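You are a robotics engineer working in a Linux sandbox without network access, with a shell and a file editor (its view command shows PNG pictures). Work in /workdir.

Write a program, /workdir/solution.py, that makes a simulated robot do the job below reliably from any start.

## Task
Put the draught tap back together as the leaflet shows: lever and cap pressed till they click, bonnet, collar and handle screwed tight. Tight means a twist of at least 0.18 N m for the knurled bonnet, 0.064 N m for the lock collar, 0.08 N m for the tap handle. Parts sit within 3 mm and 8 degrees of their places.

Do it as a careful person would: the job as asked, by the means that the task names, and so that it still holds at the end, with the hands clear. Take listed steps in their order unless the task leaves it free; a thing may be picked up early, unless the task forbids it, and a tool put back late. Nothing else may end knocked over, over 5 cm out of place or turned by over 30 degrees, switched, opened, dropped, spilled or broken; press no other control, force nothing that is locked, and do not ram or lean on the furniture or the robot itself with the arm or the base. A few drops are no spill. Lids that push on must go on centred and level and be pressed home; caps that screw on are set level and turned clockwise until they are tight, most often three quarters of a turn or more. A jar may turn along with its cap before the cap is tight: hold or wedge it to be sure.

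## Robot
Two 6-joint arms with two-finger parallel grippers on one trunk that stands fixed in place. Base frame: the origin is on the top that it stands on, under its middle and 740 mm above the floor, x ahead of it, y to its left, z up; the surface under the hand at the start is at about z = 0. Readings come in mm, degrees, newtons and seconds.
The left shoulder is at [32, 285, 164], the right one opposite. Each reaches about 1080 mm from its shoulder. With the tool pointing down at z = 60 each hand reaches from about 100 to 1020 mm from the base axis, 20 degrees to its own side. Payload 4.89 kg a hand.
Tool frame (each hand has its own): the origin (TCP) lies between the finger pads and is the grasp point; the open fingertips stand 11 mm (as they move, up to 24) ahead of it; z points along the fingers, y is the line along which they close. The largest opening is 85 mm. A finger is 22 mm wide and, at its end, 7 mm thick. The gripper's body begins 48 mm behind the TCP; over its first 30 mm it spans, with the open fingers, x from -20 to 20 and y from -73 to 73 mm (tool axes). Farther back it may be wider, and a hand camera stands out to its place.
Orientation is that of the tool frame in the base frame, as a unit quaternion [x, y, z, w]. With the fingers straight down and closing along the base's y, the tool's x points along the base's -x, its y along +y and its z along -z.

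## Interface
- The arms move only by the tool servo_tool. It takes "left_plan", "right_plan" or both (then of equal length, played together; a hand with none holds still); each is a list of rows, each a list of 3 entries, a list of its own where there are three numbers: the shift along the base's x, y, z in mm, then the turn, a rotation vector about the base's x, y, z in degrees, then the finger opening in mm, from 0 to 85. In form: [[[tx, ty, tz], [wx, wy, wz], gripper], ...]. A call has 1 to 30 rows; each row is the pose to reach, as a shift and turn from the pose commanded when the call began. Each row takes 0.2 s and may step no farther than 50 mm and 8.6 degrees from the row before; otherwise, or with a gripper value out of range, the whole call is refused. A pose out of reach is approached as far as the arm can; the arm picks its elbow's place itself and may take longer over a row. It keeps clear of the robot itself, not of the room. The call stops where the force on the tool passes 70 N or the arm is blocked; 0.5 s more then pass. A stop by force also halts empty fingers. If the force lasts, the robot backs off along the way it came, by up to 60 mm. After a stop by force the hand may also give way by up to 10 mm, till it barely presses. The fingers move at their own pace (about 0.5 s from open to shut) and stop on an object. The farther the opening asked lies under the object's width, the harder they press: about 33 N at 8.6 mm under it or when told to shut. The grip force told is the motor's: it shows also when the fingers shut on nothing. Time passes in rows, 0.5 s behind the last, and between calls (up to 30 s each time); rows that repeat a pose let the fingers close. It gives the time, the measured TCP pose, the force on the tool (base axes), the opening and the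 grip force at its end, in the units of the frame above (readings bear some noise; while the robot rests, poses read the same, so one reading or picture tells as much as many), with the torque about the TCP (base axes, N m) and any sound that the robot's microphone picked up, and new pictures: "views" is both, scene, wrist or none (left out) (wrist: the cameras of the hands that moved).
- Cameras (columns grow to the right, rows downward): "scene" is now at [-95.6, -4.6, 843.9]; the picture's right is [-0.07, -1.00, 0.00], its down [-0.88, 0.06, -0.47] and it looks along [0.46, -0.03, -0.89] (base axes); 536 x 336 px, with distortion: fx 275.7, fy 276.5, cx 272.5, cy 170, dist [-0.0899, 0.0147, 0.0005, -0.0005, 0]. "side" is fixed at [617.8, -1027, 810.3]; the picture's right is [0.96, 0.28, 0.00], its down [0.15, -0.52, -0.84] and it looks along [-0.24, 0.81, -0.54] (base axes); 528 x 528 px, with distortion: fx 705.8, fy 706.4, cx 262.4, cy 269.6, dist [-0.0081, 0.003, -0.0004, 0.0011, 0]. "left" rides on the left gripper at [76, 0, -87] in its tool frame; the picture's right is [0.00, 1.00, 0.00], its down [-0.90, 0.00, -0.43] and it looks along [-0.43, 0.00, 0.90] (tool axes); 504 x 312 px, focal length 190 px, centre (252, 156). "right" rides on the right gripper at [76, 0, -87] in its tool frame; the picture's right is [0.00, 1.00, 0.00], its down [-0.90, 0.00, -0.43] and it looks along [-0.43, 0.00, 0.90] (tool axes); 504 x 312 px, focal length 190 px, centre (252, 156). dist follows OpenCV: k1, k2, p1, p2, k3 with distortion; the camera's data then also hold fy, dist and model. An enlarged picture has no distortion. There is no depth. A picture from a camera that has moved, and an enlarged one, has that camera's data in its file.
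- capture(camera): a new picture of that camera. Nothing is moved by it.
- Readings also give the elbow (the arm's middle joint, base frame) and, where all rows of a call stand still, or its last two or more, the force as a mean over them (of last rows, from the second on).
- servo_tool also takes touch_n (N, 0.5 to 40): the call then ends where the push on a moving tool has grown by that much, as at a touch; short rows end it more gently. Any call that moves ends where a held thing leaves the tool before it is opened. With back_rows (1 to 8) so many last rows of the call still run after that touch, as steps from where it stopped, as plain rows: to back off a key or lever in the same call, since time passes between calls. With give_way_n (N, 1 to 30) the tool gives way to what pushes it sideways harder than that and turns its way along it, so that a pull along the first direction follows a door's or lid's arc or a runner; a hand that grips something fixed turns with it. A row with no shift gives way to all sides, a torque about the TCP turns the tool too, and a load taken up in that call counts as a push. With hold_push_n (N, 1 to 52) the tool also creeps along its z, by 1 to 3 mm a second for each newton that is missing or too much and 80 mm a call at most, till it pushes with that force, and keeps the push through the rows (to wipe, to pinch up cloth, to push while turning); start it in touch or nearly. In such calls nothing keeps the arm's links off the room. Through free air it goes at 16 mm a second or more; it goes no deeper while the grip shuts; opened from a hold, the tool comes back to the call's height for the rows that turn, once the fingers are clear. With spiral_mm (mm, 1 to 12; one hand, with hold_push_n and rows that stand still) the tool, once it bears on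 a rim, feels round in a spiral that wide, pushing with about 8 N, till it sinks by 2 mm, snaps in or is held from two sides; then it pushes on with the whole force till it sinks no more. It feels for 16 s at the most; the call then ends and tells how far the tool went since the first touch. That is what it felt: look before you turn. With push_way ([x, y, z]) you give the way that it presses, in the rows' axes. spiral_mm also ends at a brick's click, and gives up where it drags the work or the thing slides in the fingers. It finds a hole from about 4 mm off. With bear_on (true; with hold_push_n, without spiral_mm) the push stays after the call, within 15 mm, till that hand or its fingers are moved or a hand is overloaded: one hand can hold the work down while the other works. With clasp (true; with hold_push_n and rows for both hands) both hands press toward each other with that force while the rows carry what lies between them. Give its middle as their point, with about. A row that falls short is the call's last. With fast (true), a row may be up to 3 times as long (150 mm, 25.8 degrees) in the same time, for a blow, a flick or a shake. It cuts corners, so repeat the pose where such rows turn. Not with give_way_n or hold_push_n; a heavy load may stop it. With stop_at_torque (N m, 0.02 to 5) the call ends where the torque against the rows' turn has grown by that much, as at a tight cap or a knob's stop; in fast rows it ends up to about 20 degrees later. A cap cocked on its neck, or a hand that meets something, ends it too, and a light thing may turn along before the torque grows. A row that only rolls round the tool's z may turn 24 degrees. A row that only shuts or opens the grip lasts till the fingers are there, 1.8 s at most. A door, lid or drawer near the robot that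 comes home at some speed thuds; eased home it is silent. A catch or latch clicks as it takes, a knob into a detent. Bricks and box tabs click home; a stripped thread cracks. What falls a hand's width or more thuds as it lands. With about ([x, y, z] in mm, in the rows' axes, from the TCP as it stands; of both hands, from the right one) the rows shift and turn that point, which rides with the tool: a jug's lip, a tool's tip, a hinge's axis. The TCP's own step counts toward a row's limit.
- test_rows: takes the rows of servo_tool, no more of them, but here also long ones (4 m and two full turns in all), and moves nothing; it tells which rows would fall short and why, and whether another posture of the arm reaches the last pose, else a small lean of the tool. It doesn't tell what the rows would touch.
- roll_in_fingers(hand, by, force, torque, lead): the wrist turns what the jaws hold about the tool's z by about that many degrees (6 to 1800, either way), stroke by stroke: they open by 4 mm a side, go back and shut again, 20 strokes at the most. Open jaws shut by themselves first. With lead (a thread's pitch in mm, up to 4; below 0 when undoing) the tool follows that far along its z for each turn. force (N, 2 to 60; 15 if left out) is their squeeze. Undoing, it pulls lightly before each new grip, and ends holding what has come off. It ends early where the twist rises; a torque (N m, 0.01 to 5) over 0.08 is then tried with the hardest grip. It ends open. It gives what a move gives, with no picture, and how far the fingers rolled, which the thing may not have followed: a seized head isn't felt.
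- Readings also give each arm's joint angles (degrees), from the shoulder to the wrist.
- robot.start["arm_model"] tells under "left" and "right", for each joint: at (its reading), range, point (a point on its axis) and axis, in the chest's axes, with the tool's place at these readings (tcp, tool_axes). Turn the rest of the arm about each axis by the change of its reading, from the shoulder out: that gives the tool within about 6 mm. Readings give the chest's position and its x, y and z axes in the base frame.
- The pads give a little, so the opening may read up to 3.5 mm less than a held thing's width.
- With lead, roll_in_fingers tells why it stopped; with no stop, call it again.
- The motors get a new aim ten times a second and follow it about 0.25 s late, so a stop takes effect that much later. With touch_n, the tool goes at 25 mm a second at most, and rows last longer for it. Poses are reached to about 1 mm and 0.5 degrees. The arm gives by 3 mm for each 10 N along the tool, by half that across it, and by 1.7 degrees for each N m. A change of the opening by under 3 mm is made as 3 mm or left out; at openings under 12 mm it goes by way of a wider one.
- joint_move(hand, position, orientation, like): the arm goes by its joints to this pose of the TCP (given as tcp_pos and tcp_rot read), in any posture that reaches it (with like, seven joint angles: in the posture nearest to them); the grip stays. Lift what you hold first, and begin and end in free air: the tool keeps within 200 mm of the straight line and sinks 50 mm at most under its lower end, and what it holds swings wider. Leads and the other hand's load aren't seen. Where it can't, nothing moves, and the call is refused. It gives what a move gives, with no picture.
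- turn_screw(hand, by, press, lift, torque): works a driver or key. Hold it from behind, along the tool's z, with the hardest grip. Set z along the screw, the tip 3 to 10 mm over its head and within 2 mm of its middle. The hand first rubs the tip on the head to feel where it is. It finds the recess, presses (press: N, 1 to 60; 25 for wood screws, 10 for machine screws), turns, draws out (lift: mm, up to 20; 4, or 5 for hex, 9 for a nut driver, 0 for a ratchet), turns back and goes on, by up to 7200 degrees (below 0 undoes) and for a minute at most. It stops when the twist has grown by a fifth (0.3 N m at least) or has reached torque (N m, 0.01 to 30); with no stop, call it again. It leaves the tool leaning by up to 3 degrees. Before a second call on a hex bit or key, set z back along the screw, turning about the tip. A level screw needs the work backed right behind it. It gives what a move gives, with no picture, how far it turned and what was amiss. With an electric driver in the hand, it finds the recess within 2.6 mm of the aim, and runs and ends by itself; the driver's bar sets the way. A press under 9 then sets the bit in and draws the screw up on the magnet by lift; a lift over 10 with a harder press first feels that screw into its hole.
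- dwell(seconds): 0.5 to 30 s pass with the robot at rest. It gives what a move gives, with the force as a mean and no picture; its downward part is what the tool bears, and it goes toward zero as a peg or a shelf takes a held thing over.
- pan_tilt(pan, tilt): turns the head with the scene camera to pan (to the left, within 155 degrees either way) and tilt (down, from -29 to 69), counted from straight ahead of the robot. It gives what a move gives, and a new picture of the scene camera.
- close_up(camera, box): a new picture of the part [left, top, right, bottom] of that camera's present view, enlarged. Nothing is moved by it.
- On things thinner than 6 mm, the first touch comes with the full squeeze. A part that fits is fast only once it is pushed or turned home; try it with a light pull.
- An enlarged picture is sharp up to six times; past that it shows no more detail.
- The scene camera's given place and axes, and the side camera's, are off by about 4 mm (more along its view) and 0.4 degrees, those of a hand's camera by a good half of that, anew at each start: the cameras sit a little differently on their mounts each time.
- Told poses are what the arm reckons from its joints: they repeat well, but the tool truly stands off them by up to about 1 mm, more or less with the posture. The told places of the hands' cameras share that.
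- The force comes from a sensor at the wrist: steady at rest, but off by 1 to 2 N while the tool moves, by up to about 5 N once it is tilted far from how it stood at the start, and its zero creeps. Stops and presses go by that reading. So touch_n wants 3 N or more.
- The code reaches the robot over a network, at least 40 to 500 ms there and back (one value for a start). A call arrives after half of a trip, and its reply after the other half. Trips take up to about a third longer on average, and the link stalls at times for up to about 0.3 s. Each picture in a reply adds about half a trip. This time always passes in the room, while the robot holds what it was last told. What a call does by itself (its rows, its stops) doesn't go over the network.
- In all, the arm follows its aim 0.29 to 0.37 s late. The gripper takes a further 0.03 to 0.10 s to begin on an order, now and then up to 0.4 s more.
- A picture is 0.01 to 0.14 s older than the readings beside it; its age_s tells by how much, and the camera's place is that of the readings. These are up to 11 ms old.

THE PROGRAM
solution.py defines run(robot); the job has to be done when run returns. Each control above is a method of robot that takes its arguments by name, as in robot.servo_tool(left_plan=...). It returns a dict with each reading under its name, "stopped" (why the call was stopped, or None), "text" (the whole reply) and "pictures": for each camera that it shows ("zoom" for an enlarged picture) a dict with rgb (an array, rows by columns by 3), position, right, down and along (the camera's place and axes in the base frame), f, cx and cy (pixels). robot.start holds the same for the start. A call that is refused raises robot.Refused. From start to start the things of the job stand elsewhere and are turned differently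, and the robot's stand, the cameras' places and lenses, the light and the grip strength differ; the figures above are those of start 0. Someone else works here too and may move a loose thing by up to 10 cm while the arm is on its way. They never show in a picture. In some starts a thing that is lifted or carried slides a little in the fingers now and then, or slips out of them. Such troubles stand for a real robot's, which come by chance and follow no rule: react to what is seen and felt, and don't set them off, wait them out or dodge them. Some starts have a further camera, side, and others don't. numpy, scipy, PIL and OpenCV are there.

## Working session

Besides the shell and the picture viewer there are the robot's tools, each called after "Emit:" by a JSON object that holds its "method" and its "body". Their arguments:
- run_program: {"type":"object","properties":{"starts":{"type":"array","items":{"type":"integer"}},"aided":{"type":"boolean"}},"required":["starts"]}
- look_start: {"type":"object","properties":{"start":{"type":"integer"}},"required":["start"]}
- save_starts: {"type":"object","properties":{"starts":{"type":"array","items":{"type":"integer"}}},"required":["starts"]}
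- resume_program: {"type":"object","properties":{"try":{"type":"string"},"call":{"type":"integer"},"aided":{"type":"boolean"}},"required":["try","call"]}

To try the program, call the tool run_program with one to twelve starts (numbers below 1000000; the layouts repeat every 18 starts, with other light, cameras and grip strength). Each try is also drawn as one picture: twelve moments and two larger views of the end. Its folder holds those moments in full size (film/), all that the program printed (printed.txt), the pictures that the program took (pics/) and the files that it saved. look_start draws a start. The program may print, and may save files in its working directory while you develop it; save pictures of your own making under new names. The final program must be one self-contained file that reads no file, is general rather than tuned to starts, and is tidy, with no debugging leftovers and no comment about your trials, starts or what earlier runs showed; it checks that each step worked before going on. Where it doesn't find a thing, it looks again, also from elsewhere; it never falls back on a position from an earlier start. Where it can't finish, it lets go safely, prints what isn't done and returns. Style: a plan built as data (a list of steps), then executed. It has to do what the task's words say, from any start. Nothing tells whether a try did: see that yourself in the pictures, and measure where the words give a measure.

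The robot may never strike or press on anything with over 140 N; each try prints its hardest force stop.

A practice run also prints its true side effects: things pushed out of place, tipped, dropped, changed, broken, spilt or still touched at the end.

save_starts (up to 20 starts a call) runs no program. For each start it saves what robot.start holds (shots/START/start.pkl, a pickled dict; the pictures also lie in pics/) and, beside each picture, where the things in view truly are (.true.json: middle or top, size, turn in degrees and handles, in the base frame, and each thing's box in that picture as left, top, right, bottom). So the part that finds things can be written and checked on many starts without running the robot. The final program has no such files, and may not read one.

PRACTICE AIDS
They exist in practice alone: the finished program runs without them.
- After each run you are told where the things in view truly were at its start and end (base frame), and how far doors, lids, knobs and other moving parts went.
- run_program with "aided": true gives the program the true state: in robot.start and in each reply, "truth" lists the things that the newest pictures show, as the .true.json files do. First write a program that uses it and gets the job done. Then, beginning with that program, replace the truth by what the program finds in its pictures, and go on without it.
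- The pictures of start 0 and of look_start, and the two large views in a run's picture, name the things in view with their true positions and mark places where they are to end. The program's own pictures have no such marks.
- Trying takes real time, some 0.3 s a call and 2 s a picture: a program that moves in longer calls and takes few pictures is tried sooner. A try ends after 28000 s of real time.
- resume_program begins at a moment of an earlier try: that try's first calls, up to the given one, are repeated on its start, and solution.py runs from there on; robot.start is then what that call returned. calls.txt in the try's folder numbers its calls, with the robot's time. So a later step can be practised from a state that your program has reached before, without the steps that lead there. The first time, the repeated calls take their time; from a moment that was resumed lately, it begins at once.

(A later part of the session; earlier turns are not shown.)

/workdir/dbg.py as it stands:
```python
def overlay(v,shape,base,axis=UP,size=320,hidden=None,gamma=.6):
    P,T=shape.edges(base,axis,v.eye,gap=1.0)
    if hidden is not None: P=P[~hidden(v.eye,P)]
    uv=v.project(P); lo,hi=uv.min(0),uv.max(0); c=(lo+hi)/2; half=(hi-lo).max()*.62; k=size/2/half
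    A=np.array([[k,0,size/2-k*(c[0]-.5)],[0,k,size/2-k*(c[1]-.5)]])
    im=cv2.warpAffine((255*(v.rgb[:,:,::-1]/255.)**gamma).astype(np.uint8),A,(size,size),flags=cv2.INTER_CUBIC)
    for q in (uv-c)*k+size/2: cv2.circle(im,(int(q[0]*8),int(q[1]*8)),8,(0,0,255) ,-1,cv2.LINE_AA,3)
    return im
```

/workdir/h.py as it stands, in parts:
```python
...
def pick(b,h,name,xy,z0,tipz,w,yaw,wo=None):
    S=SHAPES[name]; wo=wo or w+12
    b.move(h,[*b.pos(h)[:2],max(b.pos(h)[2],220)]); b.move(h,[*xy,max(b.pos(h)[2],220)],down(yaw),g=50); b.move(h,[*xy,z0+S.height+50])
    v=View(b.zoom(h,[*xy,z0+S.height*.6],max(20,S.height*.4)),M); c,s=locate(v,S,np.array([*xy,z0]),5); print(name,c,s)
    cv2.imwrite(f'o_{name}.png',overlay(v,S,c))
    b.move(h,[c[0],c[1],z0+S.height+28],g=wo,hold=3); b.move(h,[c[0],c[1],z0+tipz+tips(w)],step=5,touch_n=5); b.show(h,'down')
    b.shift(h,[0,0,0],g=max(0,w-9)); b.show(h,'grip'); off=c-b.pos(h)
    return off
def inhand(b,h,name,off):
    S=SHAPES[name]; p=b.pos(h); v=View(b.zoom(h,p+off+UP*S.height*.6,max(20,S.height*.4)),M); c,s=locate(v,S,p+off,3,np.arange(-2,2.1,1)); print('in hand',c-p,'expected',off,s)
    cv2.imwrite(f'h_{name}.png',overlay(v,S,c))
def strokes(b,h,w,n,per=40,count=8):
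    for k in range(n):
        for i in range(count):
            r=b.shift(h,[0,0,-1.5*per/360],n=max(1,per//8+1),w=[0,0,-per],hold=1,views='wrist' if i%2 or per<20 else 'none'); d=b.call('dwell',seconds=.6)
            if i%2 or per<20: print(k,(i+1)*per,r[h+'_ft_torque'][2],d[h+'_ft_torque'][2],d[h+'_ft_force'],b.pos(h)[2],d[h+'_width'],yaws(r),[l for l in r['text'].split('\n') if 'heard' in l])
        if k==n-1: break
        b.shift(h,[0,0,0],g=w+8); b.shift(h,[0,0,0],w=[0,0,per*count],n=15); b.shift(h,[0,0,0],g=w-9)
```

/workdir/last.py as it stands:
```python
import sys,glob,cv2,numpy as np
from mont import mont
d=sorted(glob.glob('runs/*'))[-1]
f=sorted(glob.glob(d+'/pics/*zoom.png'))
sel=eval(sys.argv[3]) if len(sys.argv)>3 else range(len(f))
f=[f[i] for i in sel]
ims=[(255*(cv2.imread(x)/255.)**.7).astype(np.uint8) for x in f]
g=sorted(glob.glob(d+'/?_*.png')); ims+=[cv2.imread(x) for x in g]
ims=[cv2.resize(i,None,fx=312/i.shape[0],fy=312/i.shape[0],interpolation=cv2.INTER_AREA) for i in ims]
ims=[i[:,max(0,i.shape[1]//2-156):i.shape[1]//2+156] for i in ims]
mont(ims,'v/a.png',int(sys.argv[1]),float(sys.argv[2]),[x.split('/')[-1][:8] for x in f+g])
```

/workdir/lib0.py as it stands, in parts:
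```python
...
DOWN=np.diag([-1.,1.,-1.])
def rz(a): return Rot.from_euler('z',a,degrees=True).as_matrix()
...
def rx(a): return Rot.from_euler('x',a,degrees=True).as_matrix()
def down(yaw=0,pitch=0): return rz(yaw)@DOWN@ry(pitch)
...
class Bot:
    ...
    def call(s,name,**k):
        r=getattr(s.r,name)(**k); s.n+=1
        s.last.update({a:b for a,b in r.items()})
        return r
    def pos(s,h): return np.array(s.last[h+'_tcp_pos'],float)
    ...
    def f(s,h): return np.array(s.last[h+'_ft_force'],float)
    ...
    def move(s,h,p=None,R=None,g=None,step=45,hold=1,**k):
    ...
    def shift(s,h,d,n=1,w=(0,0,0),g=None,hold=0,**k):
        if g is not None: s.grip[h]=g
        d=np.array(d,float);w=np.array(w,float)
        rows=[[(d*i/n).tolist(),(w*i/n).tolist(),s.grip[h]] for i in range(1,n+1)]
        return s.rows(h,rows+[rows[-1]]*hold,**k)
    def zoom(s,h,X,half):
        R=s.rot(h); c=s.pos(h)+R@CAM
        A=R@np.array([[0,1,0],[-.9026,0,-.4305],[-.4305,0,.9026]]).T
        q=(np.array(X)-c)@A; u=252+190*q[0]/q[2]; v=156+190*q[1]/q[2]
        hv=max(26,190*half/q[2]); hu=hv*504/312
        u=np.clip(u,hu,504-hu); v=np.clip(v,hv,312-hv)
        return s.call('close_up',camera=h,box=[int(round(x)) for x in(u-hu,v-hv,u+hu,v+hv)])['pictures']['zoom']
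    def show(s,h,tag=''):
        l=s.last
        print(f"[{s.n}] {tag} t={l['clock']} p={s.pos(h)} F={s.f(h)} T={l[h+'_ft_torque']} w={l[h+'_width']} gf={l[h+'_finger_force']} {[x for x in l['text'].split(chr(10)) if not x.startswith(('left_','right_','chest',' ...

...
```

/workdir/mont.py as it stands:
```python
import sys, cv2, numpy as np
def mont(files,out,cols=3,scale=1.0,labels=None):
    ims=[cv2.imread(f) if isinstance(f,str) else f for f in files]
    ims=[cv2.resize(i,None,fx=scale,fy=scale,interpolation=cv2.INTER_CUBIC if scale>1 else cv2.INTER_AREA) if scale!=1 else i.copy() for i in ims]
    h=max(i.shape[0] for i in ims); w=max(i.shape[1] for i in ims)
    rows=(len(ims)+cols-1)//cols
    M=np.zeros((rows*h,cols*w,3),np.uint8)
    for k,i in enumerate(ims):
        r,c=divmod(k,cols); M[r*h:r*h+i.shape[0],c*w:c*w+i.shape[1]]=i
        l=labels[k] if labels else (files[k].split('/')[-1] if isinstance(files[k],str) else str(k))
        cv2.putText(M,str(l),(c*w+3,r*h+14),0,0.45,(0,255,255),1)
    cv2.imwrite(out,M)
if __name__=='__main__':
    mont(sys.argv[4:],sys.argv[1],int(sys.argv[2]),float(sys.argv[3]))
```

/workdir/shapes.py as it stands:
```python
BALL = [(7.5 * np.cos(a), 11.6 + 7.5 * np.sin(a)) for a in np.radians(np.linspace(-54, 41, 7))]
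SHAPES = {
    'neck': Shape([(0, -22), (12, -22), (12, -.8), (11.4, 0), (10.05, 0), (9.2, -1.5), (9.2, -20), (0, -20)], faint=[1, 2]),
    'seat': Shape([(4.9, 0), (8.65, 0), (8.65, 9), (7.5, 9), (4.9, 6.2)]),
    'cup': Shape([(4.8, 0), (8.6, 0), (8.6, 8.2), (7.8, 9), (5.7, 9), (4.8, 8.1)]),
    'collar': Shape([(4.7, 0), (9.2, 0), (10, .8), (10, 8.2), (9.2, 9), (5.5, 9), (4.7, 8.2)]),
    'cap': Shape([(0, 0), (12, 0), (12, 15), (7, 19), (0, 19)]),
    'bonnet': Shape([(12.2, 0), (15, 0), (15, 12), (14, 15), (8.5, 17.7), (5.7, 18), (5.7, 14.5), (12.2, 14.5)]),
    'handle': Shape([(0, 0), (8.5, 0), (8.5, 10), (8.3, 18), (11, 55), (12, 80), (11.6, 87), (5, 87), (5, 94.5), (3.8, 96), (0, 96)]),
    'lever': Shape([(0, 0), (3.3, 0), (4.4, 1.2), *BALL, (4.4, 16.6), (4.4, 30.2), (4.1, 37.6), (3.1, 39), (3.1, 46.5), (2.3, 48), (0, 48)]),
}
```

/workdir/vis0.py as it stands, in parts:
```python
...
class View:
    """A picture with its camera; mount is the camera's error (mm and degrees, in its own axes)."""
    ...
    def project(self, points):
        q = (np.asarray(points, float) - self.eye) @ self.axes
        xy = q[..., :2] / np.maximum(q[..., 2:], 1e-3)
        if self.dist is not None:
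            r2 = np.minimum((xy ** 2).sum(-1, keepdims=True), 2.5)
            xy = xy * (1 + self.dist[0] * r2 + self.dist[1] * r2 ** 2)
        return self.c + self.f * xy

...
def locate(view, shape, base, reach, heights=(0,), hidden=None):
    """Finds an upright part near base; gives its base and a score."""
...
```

```bash
cd /workdir; python3 last.py 4 1; cut -c1-220 $(ls -d runs/* | tail -n 1)/printed.txt | head -n 12
```

```text
handle [ 530.06 -272.83   10.  ] 0.23065525800082562
[35] down t=599.9 p=[ 453.7 -170.9  128.1] F=[-0.3  0.1 -0.2] T=[-0.01, -0.04, 0.03] w=35.8 gf=0.0 ['right hand out of reach, approached as far as the arm can: row 3 (row 3: joint 6 at its end (1 is at the shoulder); sho
[36] grip t=601.2 p=[ 453.6 -170.8  128. ] F=[-0.6  0.2  0. ] T=[-0.02, -0.08, 0.02] w=14.7 gf=0.0 []
[37] lift t=603.4 p=[ 453.5 -170.8  140. ] F=[-0.3  0.  -0.2] T=[0.01, -0.02, 0.03] w=14.7 gf=0.1 []
in hand [  79.2   -99.54 -117.32] expected [  76.46 -102.03 -118.  ] 0.060199814548420875
[44] handle base [ 0.11 -0.05 14.9 ] t=614.4 p=[248.6  71.5 251.4] F=[-0.2 -0.1  0.1] T=[0.0, -0.02, 0.03] w=14.7 gf=0.1 []
0 160 0.03 0.03 [-0.4, 0.0, -0.6] 251.1 14.7 lever:-155/z122/t0 bonnet:40/z118/t0 collar:33/z134/t0 []
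0 320 0.03 0.04 [-0.7, -0.2, -0.4] 250.6 14.7 lever:-155/z122/t0 bonnet:40/z118/t0 collar:33/z134/t0 []
1 160 0.05 0.05 [0.0, -0.4, -0.2] 249.7 15.4 lever:-155/z122/t0 bonnet:40/z118/t0 collar:33/z134/t0 []
1 320 0.02 0.02 [-0.2, -0.2, -0.2] 249.3 15.4 lever:-155/z122/t0 bonnet:40/z118/t0 collar:33/z134/t0 []
2 160 0.02 0.03 [-0.3, 0.2, -0.5] 248.9 15.4 lever:-155/z122/t0 bonnet:40/z118/t0 collar:33/z134/t0 []
2 320 0.01 0.01 [-0.2, 0.1, -0.4] 248.0 15.4 lever:-155/z122/t0 bonnet:40/z118/t0 collar:33/z134/t0 []
```

View /workdir/v/a.png

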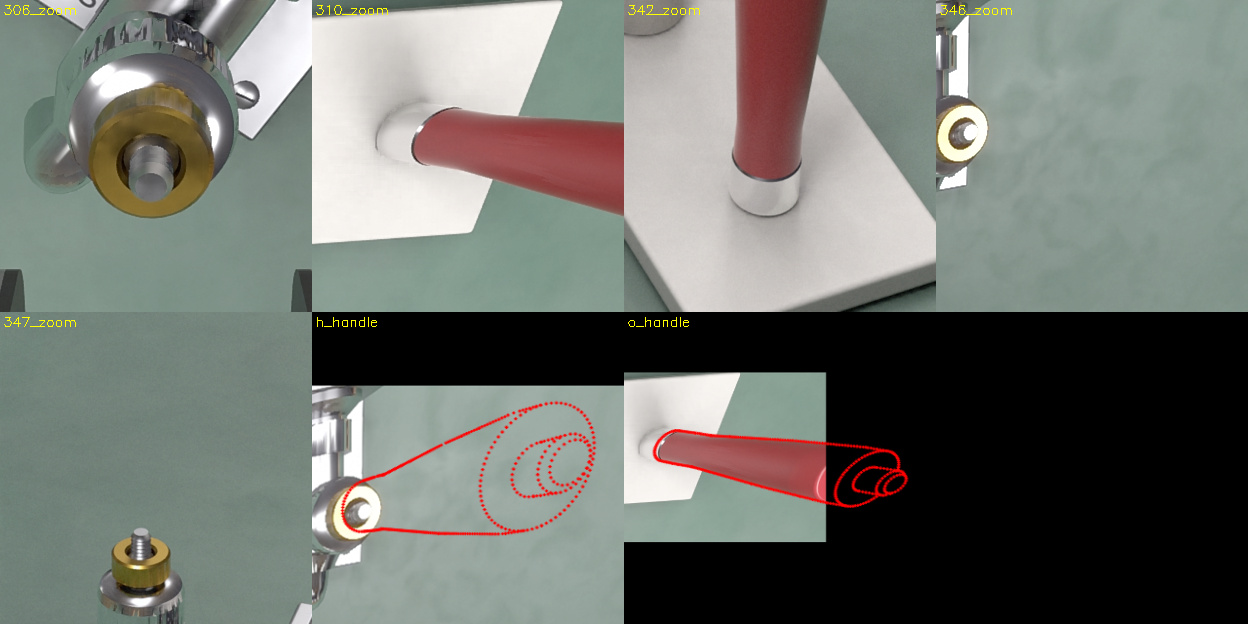

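```bash
cd /workdir; cat > main.py <<'E'
def run(robot):
    b=Bot(robot); h='right'
    b.shift(h,[0,0,0],g=32); b.move(h,N+[0,0,90]); b.shift(h,[0,0,0],w=[0,0,b.last['right_joint angles'][6]],n=15); b.move(h,R=down(20))
    off=pick(b,h,'handle',[525,-263],10,55,24,20)
    b.shift(h,[0,0,12],n=6); b.show(h,'lift'); b.call('close_up',camera='side',box=[322,410,372,460])
    b.move(h,[*b.pos(h)[:2],280])
    b.move(h,N+[0,0,45]-off,down(170)); b.move(h,N+[0,0,32]-off); inhand(b,h,'handle',off); b.call('close_up',camera='side',box=[235,225,295,285])
    b.move(h,N+[0,0,15]-off,step=2,touch_n=3); b.show(h,f'handle base {b.pos(h)+off-N}')
    strokes(b,h,24,6,75,4)
E
sed -i 's/n=max(1,per\/\/8+1)/n=max(1,per\/\/20+1)/' h.py
cat lib0.py vis0.py shapes.py dbg.py h.py main.py > solution.py
```

```text
(no output)
```

Emit:
{"method": "resume_program", "body": {"try": "runs/016_start0", "call": 249, "aided": true}}

```text
start 0: the program ran to its end; ended at 699 s after 82 calls; force stops 0; side effects: tap handle is still touched; picture: runs/018_start0/film.png
truly, at the start (base frame, mm): ball seat middle [161.0, 24.0, 5.0], turned -77.0 degrees; bearing cup middle [277.0, -256.0, 5.0], turned -169.0 degrees; ball lever middle [352.0, -132.0, 6.0], turned -60.0 degrees; knurled bonnet middle [400.0, 40.0, 9.0], turned -94.0 degrees; lock collar middle [475.0, 87.0, 5.0], turned -102.0 degrees; tap handle middle [525.0, -263.0, 58.0], turned -52.0 degrees; handle cap middle [157.0, -164.0, 10.0], turned -43.0 degrees; tap leaflet middle [618.0, 79.0, 133.0], turned -95.0 degrees; drying board middle [503.0, -235.0, 14.0], turned -52.0 degrees
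truly, at the end (base frame, mm): ball lever middle [325.0, -30.0, 122.0], turned -156.0 degrees; knurled bonnet middle [325.0, -30.0, 118.0], turned 40.0 degrees; lock collar middle [325.0, -30.0, 134.0], turned 32.0 degrees; tap handle middle [325.0, -30.0, 187.0], turned 99.0 degrees; handle cap middle [157.0, -164.0, 10.0], turned -43.0 degrees; tap leaflet middle [630.0, 76.0, 133.0], turned -92.0 degrees; drying board middle [503.0, -235.0, 14.0], turned -52.0 degrees
handle [ 527.49 -261.83   10.  ] 0.2984036438233058
[10] down t=568.6 p=[ 527.6 -262.3   88.7] F=[-0.1  0.3 -0.1] T=[-0.05, -0.02, 0.04] w=35.8 gf=0.1 []
[11] grip t=570.8 p=[ 527.6 -262.3   89. ] F=[-0.3  0.1 -0.1] T=[0.0, -0.05, 0.03] w=22.7 gf=19.9 []
[12] lift t=573.0 p=[ 527.8 -262.2  100.6] F=[-0.1  0.2 -0.9] T=[-0.03, -0.01, 0.03] w=22.7 gf=19.3 []
in hand [  1.9   -0.81 -81.05] expected [ -0.11   0.47 -79.  ] 0.19942402076544996
[19] handle base [-0.16  0.15 27.2 ] t=584.9 p=[324.9 -30.8 224.7] F=[ 0.1 -0.1  0.3] T=[0.01, -0.06, 0.03] w=22.7 gf=19.3 ["stopped in row 5 (right hand): the force on the tool changed by as much as was asked; the commanded pose now lies on the row's line, as far along as the tool got"]
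0 150 0.01 0.01 [5.0, 4.3, -1.7] 224.8 22.7 lever:-155/z122/t0 bonnet:40/z118/t0 collar:33/z134/t0 handle:-52/z194/t1 []
0 300 0.03 0.04 [-6.5, -3.3, 1.0] 224.2 22.7 lever:-155/z122/t0 bonnet:40/z118/t0 collar:33/z134/t0 handle:158/z193/t0 []
1 150 0.04 0.03 [-3.4, -0.2, 0.1] 223.3 22.7 lever:-155/z122/t0 bonnet:40/z118/t0 collar:33/z134/t0 handle:8/z192/t0 []
1 300 0.05 0.03 [0.3, 0.6, -0.3] 222.7 22.7 lever:-155/z122/t0 bonnet:40/z118/t0 collar:33/z134/t0 handle:-142/z192/t0 []
2 150 0.06 0.05 [-1.5, 2.4, -0.5] 222.0 22.7 lever:-155/z122/t0 bonnet:40/z118/t0 collar:33/z134/t0 handle:69/z191/t0 []
2 300 0.04 0.03 [-0.4, 0.1, -0.3] 221.4 22.7 lever:-156/z122/t0 bonnet:40/z118/t0 collar:33/z134/t0 handle:-81/z190/t0 []
3 150 0.04 0.04 [-0.3, 0.4, -0.3] 220.7 22.4 lever:-156/z122/t0 bonnet:40/z118/t0 collar:33/z134/t0 handle:129/z190/t0 []
3 300 0.04 0.01 [-0.7, 0.4, -0.3] 220.1 22.7 lever:-156/z122/t0 bonnet:40/z118/t0 collar:33/z134/t0 handle:-22/z189/t0 []
4 150 0.0 0.0 [-0.3, 3.3, -0.6] 219.3 22.7 lever:-156/z122/t0 bonnet:40/z118/t0 collar:33/z134/t0 handle:-172/z189/t0 []
4 300 0.05 0.03 [-0.4, 0.5, -0.2] 218.5 22.7 lever:-156/z122/t0 bonnet:40/z118/t0 collar:32/z134/t0 handle:38/z188/t0 []
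5 150 0.05 0.03 [0.1, 0.2, -0.4] 217.9 22.7 lever:-156/z122/t0 bonnet:40/z118/t0 collar:32/z134/t0 handle:-111/z187/t0 []
5 300 0.05 0.02 [-0.4, -0.2, -0.6] 217.2 22.7 lever:-156/z122/t0 bonnet:40/z118/t0 collar:32/z134/t0 handle:99/z187/t0 []
```

```bash
cd /workdir; python3 last.py 3 1 '[1,2,3,4]'; cut -c1-220 $(ls -d runs/* | tail -n 1)/printed.txt | head -n 6;  tail -n 1 $(ls -d runs/* | tail -n 1)/calls.txt
```

```text
handle [ 527.49 -261.83   10.  ] 0.2984036438233058
[10] down t=568.6 p=[ 527.6 -262.3   88.7] F=[-0.1  0.3 -0.1] T=[-0.05, -0.02, 0.04] w=35.8 gf=0.1 []
[11] grip t=570.8 p=[ 527.6 -262.3   89. ] F=[-0.3  0.1 -0.1] T=[0.0, -0.05, 0.03] w=22.7 gf=19.9 []
[12] lift t=573.0 p=[ 527.8 -262.2  100.6] F=[-0.1  0.2 -0.9] T=[-0.03, -0.01, 0.03] w=22.7 gf=19.3 []
in hand [  1.9   -0.81 -81.05] expected [ -0.11   0.47 -79.  ] 0.19942402076544996
[19] handle base [-0.16  0.15 27.2 ] t=584.9 p=[324.9 -30.8 224.7] F=[ 0.1 -0.1  0.3] T=[0.01, -0.06, 0.03] w=22.7 gf=19.3 ["stopped in row 5 (right hand): the force on the tool changed by as much as was asked; the comma
331 699.3 s dwellTraceback (most recent call last):
  File "/workdir/last.py", line 6, in <module>
    f=[f[i] for i in sel]
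       ~^^^
IndexError: list index out of range
```

View /workdir/v/a.png

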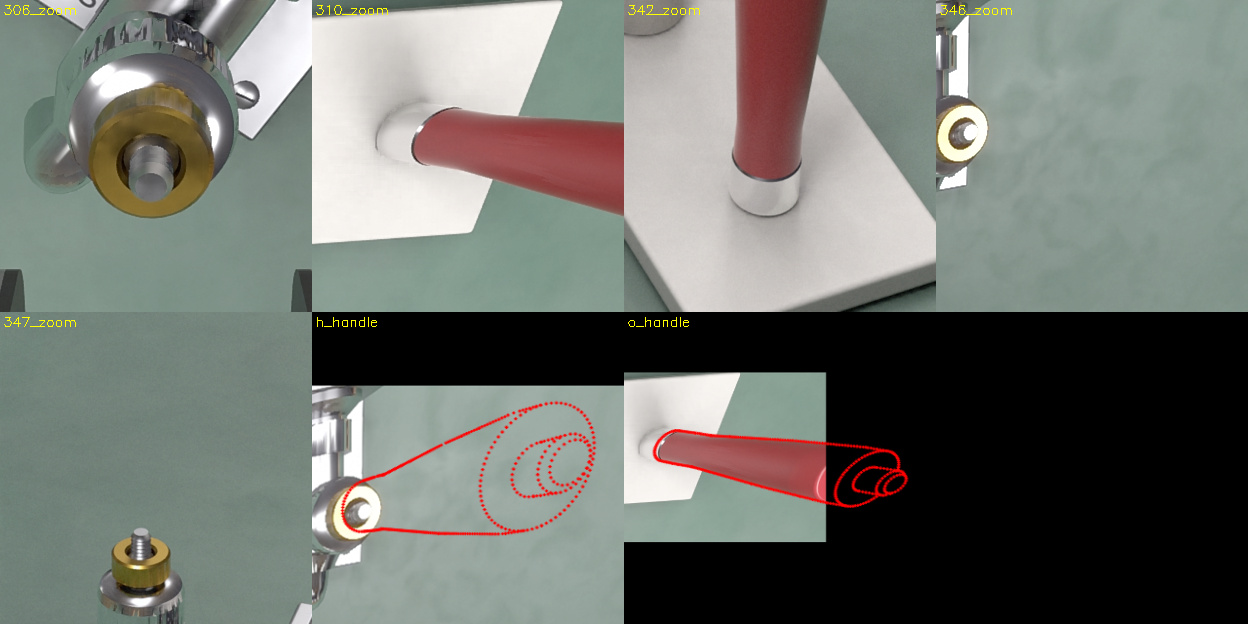

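```bash
cd /workdir; cat > main.py <<'E'
def run(robot):
    b=Bot(robot); h='right'
    b.shift(h,[0,0,0],g=32); b.shift(h,[0,0,0],w=[0,0,300],n=15); b.shift(h,[0,0,0],g=0); b.show(h)
    strokes(b,h,9,1,19,15)
    b.shift(h,[0,0,0],g=36); b.move(h,N+[0,0,190]); b.shift(h,[0,0,0],w=[0,0,b.last['right_joint angles'][6]],n=15); b.move(h,R=down(30))
    v=View(b.zoom(h,N+[0,0,100],35),M); c,s=locate(v,SHAPES['handle'],N+[0,0,20],3); cv2.imwrite('o_handle.png',overlay(v,SHAPES['handle'],N+[0,0,20]))
    b.move(h,[157,-164,300]); off=pick(b,h,'cap',[157,-164],0,4,24,60); b.move(h,[*b.pos(h)[:2],300])
    b.move(h,N+[0,0,140]-off,down(30)); b.move(h,N+[0,0,120]-off); inhand(b,h,'cap',off)
    b.move(h,N+[0,0,104]-off,step=2,touch_n=3); b.show(h,f'cap base {b.pos(h)+off-N}')
    for i in range(10):
        r=b.shift(h,[0,0,-1.5],n=2,hold=2); print(b.pos(h)+off-N,b.f(h),[l for l in r['text'].split('\n') if 'heard' in l])
        if b.f(h)[2]>25: break
    b.shift(h,[0,0,0],g=36);b.move(h,N+[0,0,200],g=60); b.call('close_up',camera='side',box=[215,175,335,345]); b.zoom(h,N+[0,0,100],35)
E
cat lib0.py vis0.py shapes.py dbg.py h.py main.py > solution.py
```

```text
(no output)
```

Emit:
{"method": "resume_program", "body": {"try": "runs/018_start0", "call": 331, "aided": true}}

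```text
start 0: the program ran to its end; ended at 803 s after 65 calls; force stops 0; side effects: none; picture: runs/019_start0/film.png
truly, at the start (base frame, mm): ball seat middle [161.0, 24.0, 5.0], turned -77.0 degrees; bearing cup middle [277.0, -256.0, 5.0], turned -169.0 degrees; ball lever middle [352.0, -132.0, 6.0], turned -60.0 degrees; knurled bonnet middle [400.0, 40.0, 9.0], turned -94.0 degrees; lock collar middle [475.0, 87.0, 5.0], turned -102.0 degrees; tap handle middle [525.0, -263.0, 58.0], turned -52.0 degrees; handle cap middle [157.0, -164.0, 10.0], turned -43.0 degrees; tap leaflet middle [618.0, 79.0, 133.0], turned -95.0 degrees; drying board middle [503.0, -235.0, 14.0], turned -52.0 degrees
truly, at the end (base frame, mm): knurled bonnet middle [325.0, -30.0, 118.0], turned 40.0 degrees; lock collar middle [325.0, -30.0, 134.0], turned 3.0 degrees; tap handle middle [325.0, -30.0, 186.0], turned 15.0 degrees; handle cap middle [325.0, -30.0, 236.0], turned -73.0 degrees; tap leaflet middle [630.0, 76.0, 133.0], turned -92.0 degrees; drying board middle [503.0, -235.0, 14.0], turned -52.0 degrees
e:80/z187/t0 []
0 38 0.12 0.08 [0.5, -0.1, -0.1] 217.1 23.0 bonnet:40/z118/t0 collar:32/z134/t0 handle:61/z187/t0 []
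0 57 0.37 0.12 [-0.7, 0.0, -0.3] 217.0 22.4 bonnet:40/z118/t0 collar:31/z134/t0 handle:43/z186/t0 []
0 76 0.42 0.13 [-0.1, 2.7, -0.6] 216.9 22.7 bonnet:40/z118/t0 collar:29/z134/t0 handle:41/z186/t0 []
0 95 0.38 0.11 [-1.6, 0.6, -0.4] 216.8 22.4 bonnet:40/z118/t0 collar:27/z134/t0 handle:39/z186/t0 []
0 114 0.43 0.12 [-0.2, 0.0, -0.2] 216.7 22.7 bonnet:40/z118/t0 collar:24/z134/t0 handle:36/z186/t0 []
0 133 0.38 0.18 [-3.3, 0.3, 0.1] 216.6 22.7 bonnet:40/z118/t0 collar:22/z134/t0 handle:34/z186/t0 []
0 152 0.42 0.11 [-0.2, 0.5, -0.6] 216.5 22.7 bonnet:40/z118/t0 collar:19/z134/t0 handle:31/z186/t0 []
0 171 0.4 0.12 [-0.2, 0.1, -0.2] 216.4 22.7 bonnet:40/z118/t0 collar:16/z134/t0 handle:28/z186/t0 []
0 190 0.38 0.1 [0.0, 0.9, 0.3] 216.2 22.4 bonnet:40/z118/t0 collar:14/z134/t0 handle:26/z186/t0 []
0 209 0.38 0.12 [0.1, -0.1, -0.6] 216.0 22.7 bonnet:40/z118/t0 collar:11/z134/t0 handle:23/z186/t0 []
0 228 0.37 0.11 [-0.2, -0.6, -0.3] 215.9 22.7 bonnet:40/z118/t0 collar:9/z134/t0 handle:21/z186/t0 []
0 247 0.35 0.11 [-0.1, 0.2, -0.2] 215.7 22.7 bonnet:40/z118/t0 collar:7/z134/t0 handle:19/z186/t0 []
0 266 0.32 0.07 [0.3, 2.7, -0.3] 215.6 22.7 bonnet:40/z118/t0 collar:6/z134/t0 handle:18/z186/t0 []
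0 285 0.16 0.09 [-3.3, 0.1, -0.2] 215.4 22.4 bonnet:40/z118/t0 collar:3/z134/t0 handle:15/z186/t0 []
cap [ 156.55 -165.51   -0.  ] 0.36547364495222046
[45] down t=771.2 p=[ 157.3 -165.3   27.6] F=[-0.2  0.  -0.2] T=[-0.02, -0.01, 0.03] w=35.5 gf=0.1 []
[46] grip t=772.5 p=[ 157.3 -165.3   27.6] F=[-0.1  0.1 -0.1] T=[-0.04, 0.01, 0.03] w=23.7 gf=28.9 []
in hand [  2.06   1.03 -31.26] expected [ -0.75  -0.21 -27.6 ] 0.3724116526985878
[51] cap base [  0.2   -0.13 114.9 ] t=780.9 p=[325.9 -30.4 261. ] F=[-0.9  0.2  0.4] T=[-0.04, -0.02, 0.06] w=23.7 gf=28.9 ["stopped in row 6 (right hand): the force on the tool changed by as much as was asked; the commanded pose now lies on the row's line, as far along as the tool got"]
[  0.    -0.13 114.7 ] [-1.  -0.3  3.1] []
[ -0.4   -0.23 114.3 ] [-2.1 -0.6  4.6] []
[ -0.7   -0.23 110.  ] [-3.2 -1.2  0.8] []
[ -0.8   -0.33 109.1 ] [-3.1 -0.3  2.9] []
[ -0.7   -0.03 109.1 ] [-3.6 -2.1  4.3] []
[ -0.7   -0.13 108.9 ] [-4.  -1.3  8.6] []
[ -1.2   -0.53 108.2 ] [-5.8 -1.7  9.3] ['heard: snap']
[ -1.2   -0.53 108.2 ] [-5.1 -2.2 14. ] []
[ -1.2   -0.53 108.2 ] [-5.4 -1.9 16.1] []
[ -1.1   -0.33 108.1 ] [-6.4 -3.2 20.7] []
```

```bash
cd /workdir; python3 last.py 5 1 '[-2,-1]'; cut -c1-160 $(ls -d runs/* | tail -n 1)/printed.txt | head -n 14
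```

```text
[3]  t=705.9 p=[324.9 -30.4 217.3] F=[ 0.5  1.3 -0.5] T=[0.06, 0.06, 0.02] w=23.0 gf=32.7 []
0 19 0.04 0.03 [-0.1, 0.6, -0.5] 217.2 23.0 bonnet:40/z118/t0 collar:32/z134/t0 handle:80/z187/t0 []
0 38 0.12 0.08 [0.5, -0.1, -0.1] 217.1 23.0 bonnet:40/z118/t0 collar:32/z134/t0 handle:61/z187/t0 []
0 57 0.37 0.12 [-0.7, 0.0, -0.3] 217.0 22.4 bonnet:40/z118/t0 collar:31/z134/t0 handle:43/z186/t0 []
0 76 0.42 0.13 [-0.1, 2.7, -0.6] 216.9 22.7 bonnet:40/z118/t0 collar:29/z134/t0 handle:41/z186/t0 []
0 95 0.38 0.11 [-1.6, 0.6, -0.4] 216.8 22.4 bonnet:40/z118/t0 collar:27/z134/t0 handle:39/z186/t0 []
0 114 0.43 0.12 [-0.2, 0.0, -0.2] 216.7 22.7 bonnet:40/z118/t0 collar:24/z134/t0 handle:36/z186/t0 []
0 133 0.38 0.18 [-3.3, 0.3, 0.1] 216.6 22.7 bonnet:40/z118/t0 collar:22/z134/t0 handle:34/z186/t0 []
0 152 0.42 0.11 [-0.2, 0.5, -0.6] 216.5 22.7 bonnet:40/z118/t0 collar:19/z134/t0 handle:31/z186/t0 []
0 171 0.4 0.12 [-0.2, 0.1, -0.2] 216.4 22.7 bonnet:40/z118/t0 collar:16/z134/t0 handle:28/z186/t0 []
0 190 0.38 0.1 [0.0, 0.9, 0.3] 216.2 22.4 bonnet:40/z118/t0 collar:14/z134/t0 handle:26/z186/t0 []
0 209 0.38 0.12 [0.1, -0.1, -0.6] 216.0 22.7 bonnet:40/z118/t0 collar:11/z134/t0 handle:23/z186/t0 []
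0 228 0.37 0.11 [-0.2, -0.6, -0.3] 215.9 22.7 bonnet:40/z118/t0 collar:9/z134/t0 handle:21/z186/t0 []
0 247 0.35 0.11 [-0.1, 0.2, -0.2] 215.7 22.7 bonnet:40/z118/t0 collar:7/z134/t0 handle:19/z186/t0 []
```

View /workdir/v/a.png

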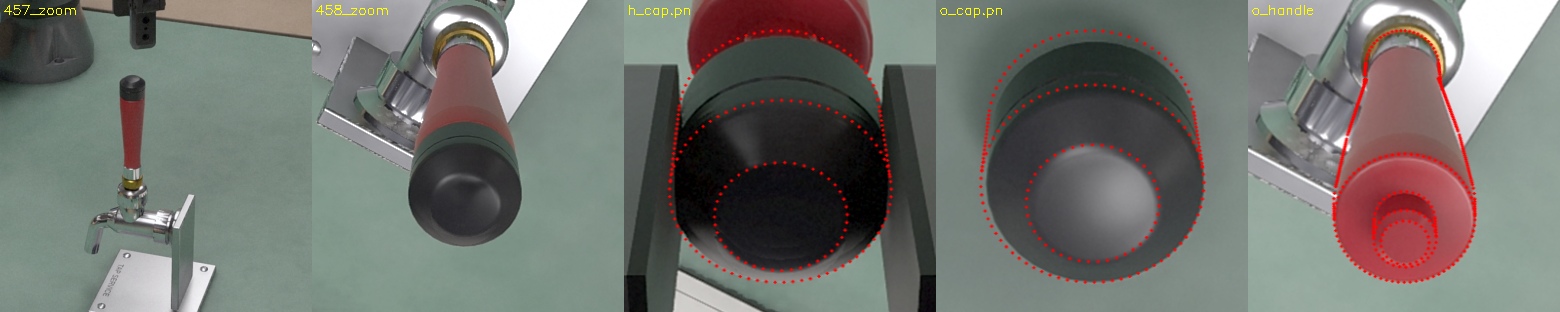

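```bash
cd /workdir
cat > main.py <<'E'
def run(robot):
    b=Bot(robot); h='right'
    def tr(h,rows):
        r=robot.test_rows(**{h+'_plan':rows}); print({k:v for k,v in r.items() if k!='text'}); print(r['text'][:900]); print('--')
    p=b.pos('left')
    tr('left',[[[-100,0,0],[0,0,0],85]])
    tr('left',[[(np.array([20,20,200])-p).tolist(),[0,0,0],85],[(np.array([214,414,30])-p).tolist(),[0,0,0],85],[(np.array([214,414,30])-p).tolist(),[0,0,200],85]])
    tr('left',[[(np.array([160,120,300])-p).tolist(),[0,0,0],85],[(np.array([-30,160,200])-p).tolist(),[0,0,0],85],[(np.array([-30,160,30])-p).tolist(),[0,0,0],85]])
    b.move('left',[450,420,400])
    b.move(h,[300,-330,300],down(16),g=20)
    S=View(robot.start['pictures']['side'])
    def shot():
        u=S.project(b.pos(h)+[0,0,75]); b.call('close_up',camera='side',box=[int(x) for x in(u[0]-110,u[1]-110,u[0]+110,u[1]+110)]); print(b.pos(h),b.last['right_tcp_rot'])
    b.move(h,[330,-330,200],rz(16)@rx(-40)@DOWN); shot()
    b.move(h,R=rz(16)@rx(-40)@rz(90)@DOWN); shot()
    b.move(h,g=42,hold=3); shot()
    b.move(h,[450,-420,400],down(0))
    b.call('close_up',camera='side',box=[0,130,200,330]); b.call('close_up',camera='side',box=[270,150,528,420])
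    b.call('pan_tilt',pan=0,tilt=69); b.call('close_up',camera='scene',box=[200,200,340,300])
E
cat lib0.py vis0.py shapes.py dbg.py h.py main.py > solution.py
```

```text
(no output)
```

Emit:
{"method": "run_program", "body": {"starts": [0], "aided": true}}

```text
start 0: the program ran to its end; ended at 21 s after 16 calls; force stops 0; side effects: none; picture: runs/020_start0/film.png
truly, at the start (base frame, mm): ball seat middle [161.0, 24.0, 5.0], turned -77.0 degrees; bearing cup middle [277.0, -256.0, 5.0], turned -169.0 degrees; ball lever middle [352.0, -132.0, 6.0], turned -60.0 degrees; knurled bonnet middle [400.0, 40.0, 9.0], turned -94.0 degrees; lock collar middle [475.0, 87.0, 5.0], turned -102.0 degrees; tap handle middle [525.0, -263.0, 58.0], turned -52.0 degrees; handle cap middle [157.0, -164.0, 10.0], turned -43.0 degrees; tap leaflet middle [618.0, 79.0, 133.0], turned -95.0 degrees; drying board middle [503.0, -235.0, 14.0], turned -52.0 degrees
truly, at the end (base frame, mm): ball seat middle [161.0, 24.0, 5.0], turned -77.0 degrees; bearing cup middle [277.0, -256.0, 5.0], turned -169.0 degrees; ball lever middle [352.0, -132.0, 6.0], turned -60.0 degrees; knurled bonnet middle [400.0, 40.0, 9.0], turned -94.0 degrees; lock collar middle [475.0, 87.0, 5.0], turned -102.0 degrees; tap handle middle [525.0, -263.0, 58.0], turned -52.0 degrees; handle cap middle [157.0, -164.0, 10.0], turned -43.0 degrees; drying board middle [503.0, -235.0, 14.0], turned -52.0 degrees
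w': -94.0, 'tilt': 0, 'foot_top_z': [0.0, 18.0]}, {'name': 'lock collar', 'centre': [475.0, 87.0, 5.0], 'size': [20.0, 20.0, 9.0], 'yaw': -102.0, 'tilt': 0, 'foot_top_z': [0.0, 9.0]}, {'name': 'tap handle', 'centre': [525.0, -263.0, 58.0], 'size': [24.0, 24.0, 96.0], 'yaw': -52.0, 'tilt': 0, 'foot_top_z': [10.0, 106.0]}, {'name': 'handle cap', 'centre': [157.0, -164.0, 10.0], 'size': [24.0, 24.0, 19.0], 'yaw': -43.0, 'tilt': 0, 'foot_top_z': [0.0, 19.0]}, {'name': 'tap leaflet', 'centre': [618.0, 79.0, 133.0], 'size': [420.0, 193.0, 265.0], 'yaw': -95.0, 'tilt': 0, 'foot_top_z': [0.0, 265.0]}, {'name': 'drying board', 'centre': [503.0, -235.0, 14.0], 'size': [140.0, 70.0, 27.0], 'yaw': -52.0, 'tilt': 0, 'foot_top_z': [0.0, 27.0]}], 'pictures': {}}
left hand would fall short: row 1, 2, 3 (row 1: the arm would meet the robot's body; short by 36.0 mm and 0.0 degrees; no clear posture reaches the last pose from here; it does with the tool turned by [28.0, 10.0, 0.0] degrees about the base axes)
--
{'stopped': None, 'every row is in reach': '', 'truth': [{'name': 'ball seat', 'centre': [161.0, 24.0, 5.0], 'size': [17.0, 17.0, 9.0], 'yaw': -77.0, 'tilt': 0, 'foot_top_z': [0.0, 9.0]}, {'name': 'bearing cup', 'centre': [277.0, -256.0, 5.0], 'size': [17.0, 17.0, 9.0], 'yaw': -169.0, 'tilt': 0, 'foot_top_z': [0.0, 9.0]}, {'name': 'ball lever', 'centre': [352.0, -132.0, 6.0], 'size': [15.0, 15.0, 48.0], 'yaw': -60.0, 'tilt': 97, 'foot_top_z': [-6.0, 18.0]}, {'name': 'knurled bonnet', 'centre': [400.0, 40.0, 9.0], 'size': [30.0, 30.0, 18.0], 'yaw': -94.0, 'tilt': 0, 'foot_top_z': [0.0, 18.0]}, {'name': 'lock collar', 'centre': [475.0, 87.0, 5.0], 'size': [20.0, 20.0, 9.0], 'yaw': -102.0, 'tilt': 0, 'foot_top_z': [0.0, 9.0]}, {'name': 'tap handle', 'centre': [525.0, -263.0, 58.0], 'size':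 [24.0, 24.0, 96.0], 'yaw': -52.0, 'tilt': 0, 'foot_top_z': [10.0, 106.0]}, {'name': 'handle cap', 'centre': [157.0, -164.0, 10.0], 'size': [24.0, 24.0, 19.0], 'yaw': -43.0, 'tilt': 0, 'foot_top_z': [0.0, 19.0]}, {'name': 'tap leaflet', 'centre': [618.0, 79.0, 133.0], 'size': [420.0, 193.0, 265.0], 'yaw': -95.0, 'tilt': 0, 'foot_top_z': [0.0, 265.0]}, {'name': 'drying board', 'centre': [503.0, -235.0, 14.0], 'size': [140.0, 70.0, 27.0], 'yaw': -52.0, 'tilt': 0, 'foot_top_z': [0.0, 27.0]}], 'pictures': {}}
every row is in reach
--
[ 329.9 -330.1  200.3] [-0.129, 0.93, -0.339, 0.049]
[ 329.8 -329.9  200. ] [0.749, -0.568, 0.273, 0.206]
[ 329.9 -329.9  199.9] [0.75, -0.566, 0.271, 0.207]
```

```bash
cd /workdir; ls; ls runs/020_start0 runs/020_start0/pics
```

```text
dbg.py
geo.py
h.py
last.py
lib0.py
main.py
mont.py
pics
runs
shapes.py
shots
solution.py
start0
t1.py
t2.py
v
vis0.py
runs/020_start0:
calls.txt
film
film.png
pics
printed.txt
solution.py

runs/020_start0/pics:
000_left.json
000_left.png
000_right.json
000_right.png
000_scene.json
000_scene.png
000_side.json
000_side.png
008_zoom.json
008_zoom.png
011_zoom.json
011_zoom.png
013_zoom.json
013_zoom.png
016_zoom.json
016_zoom.png
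017_zoom.json
017_zoom.png
018_scene.json
018_scene.png
019_zoom.json
019_zoom.png
```

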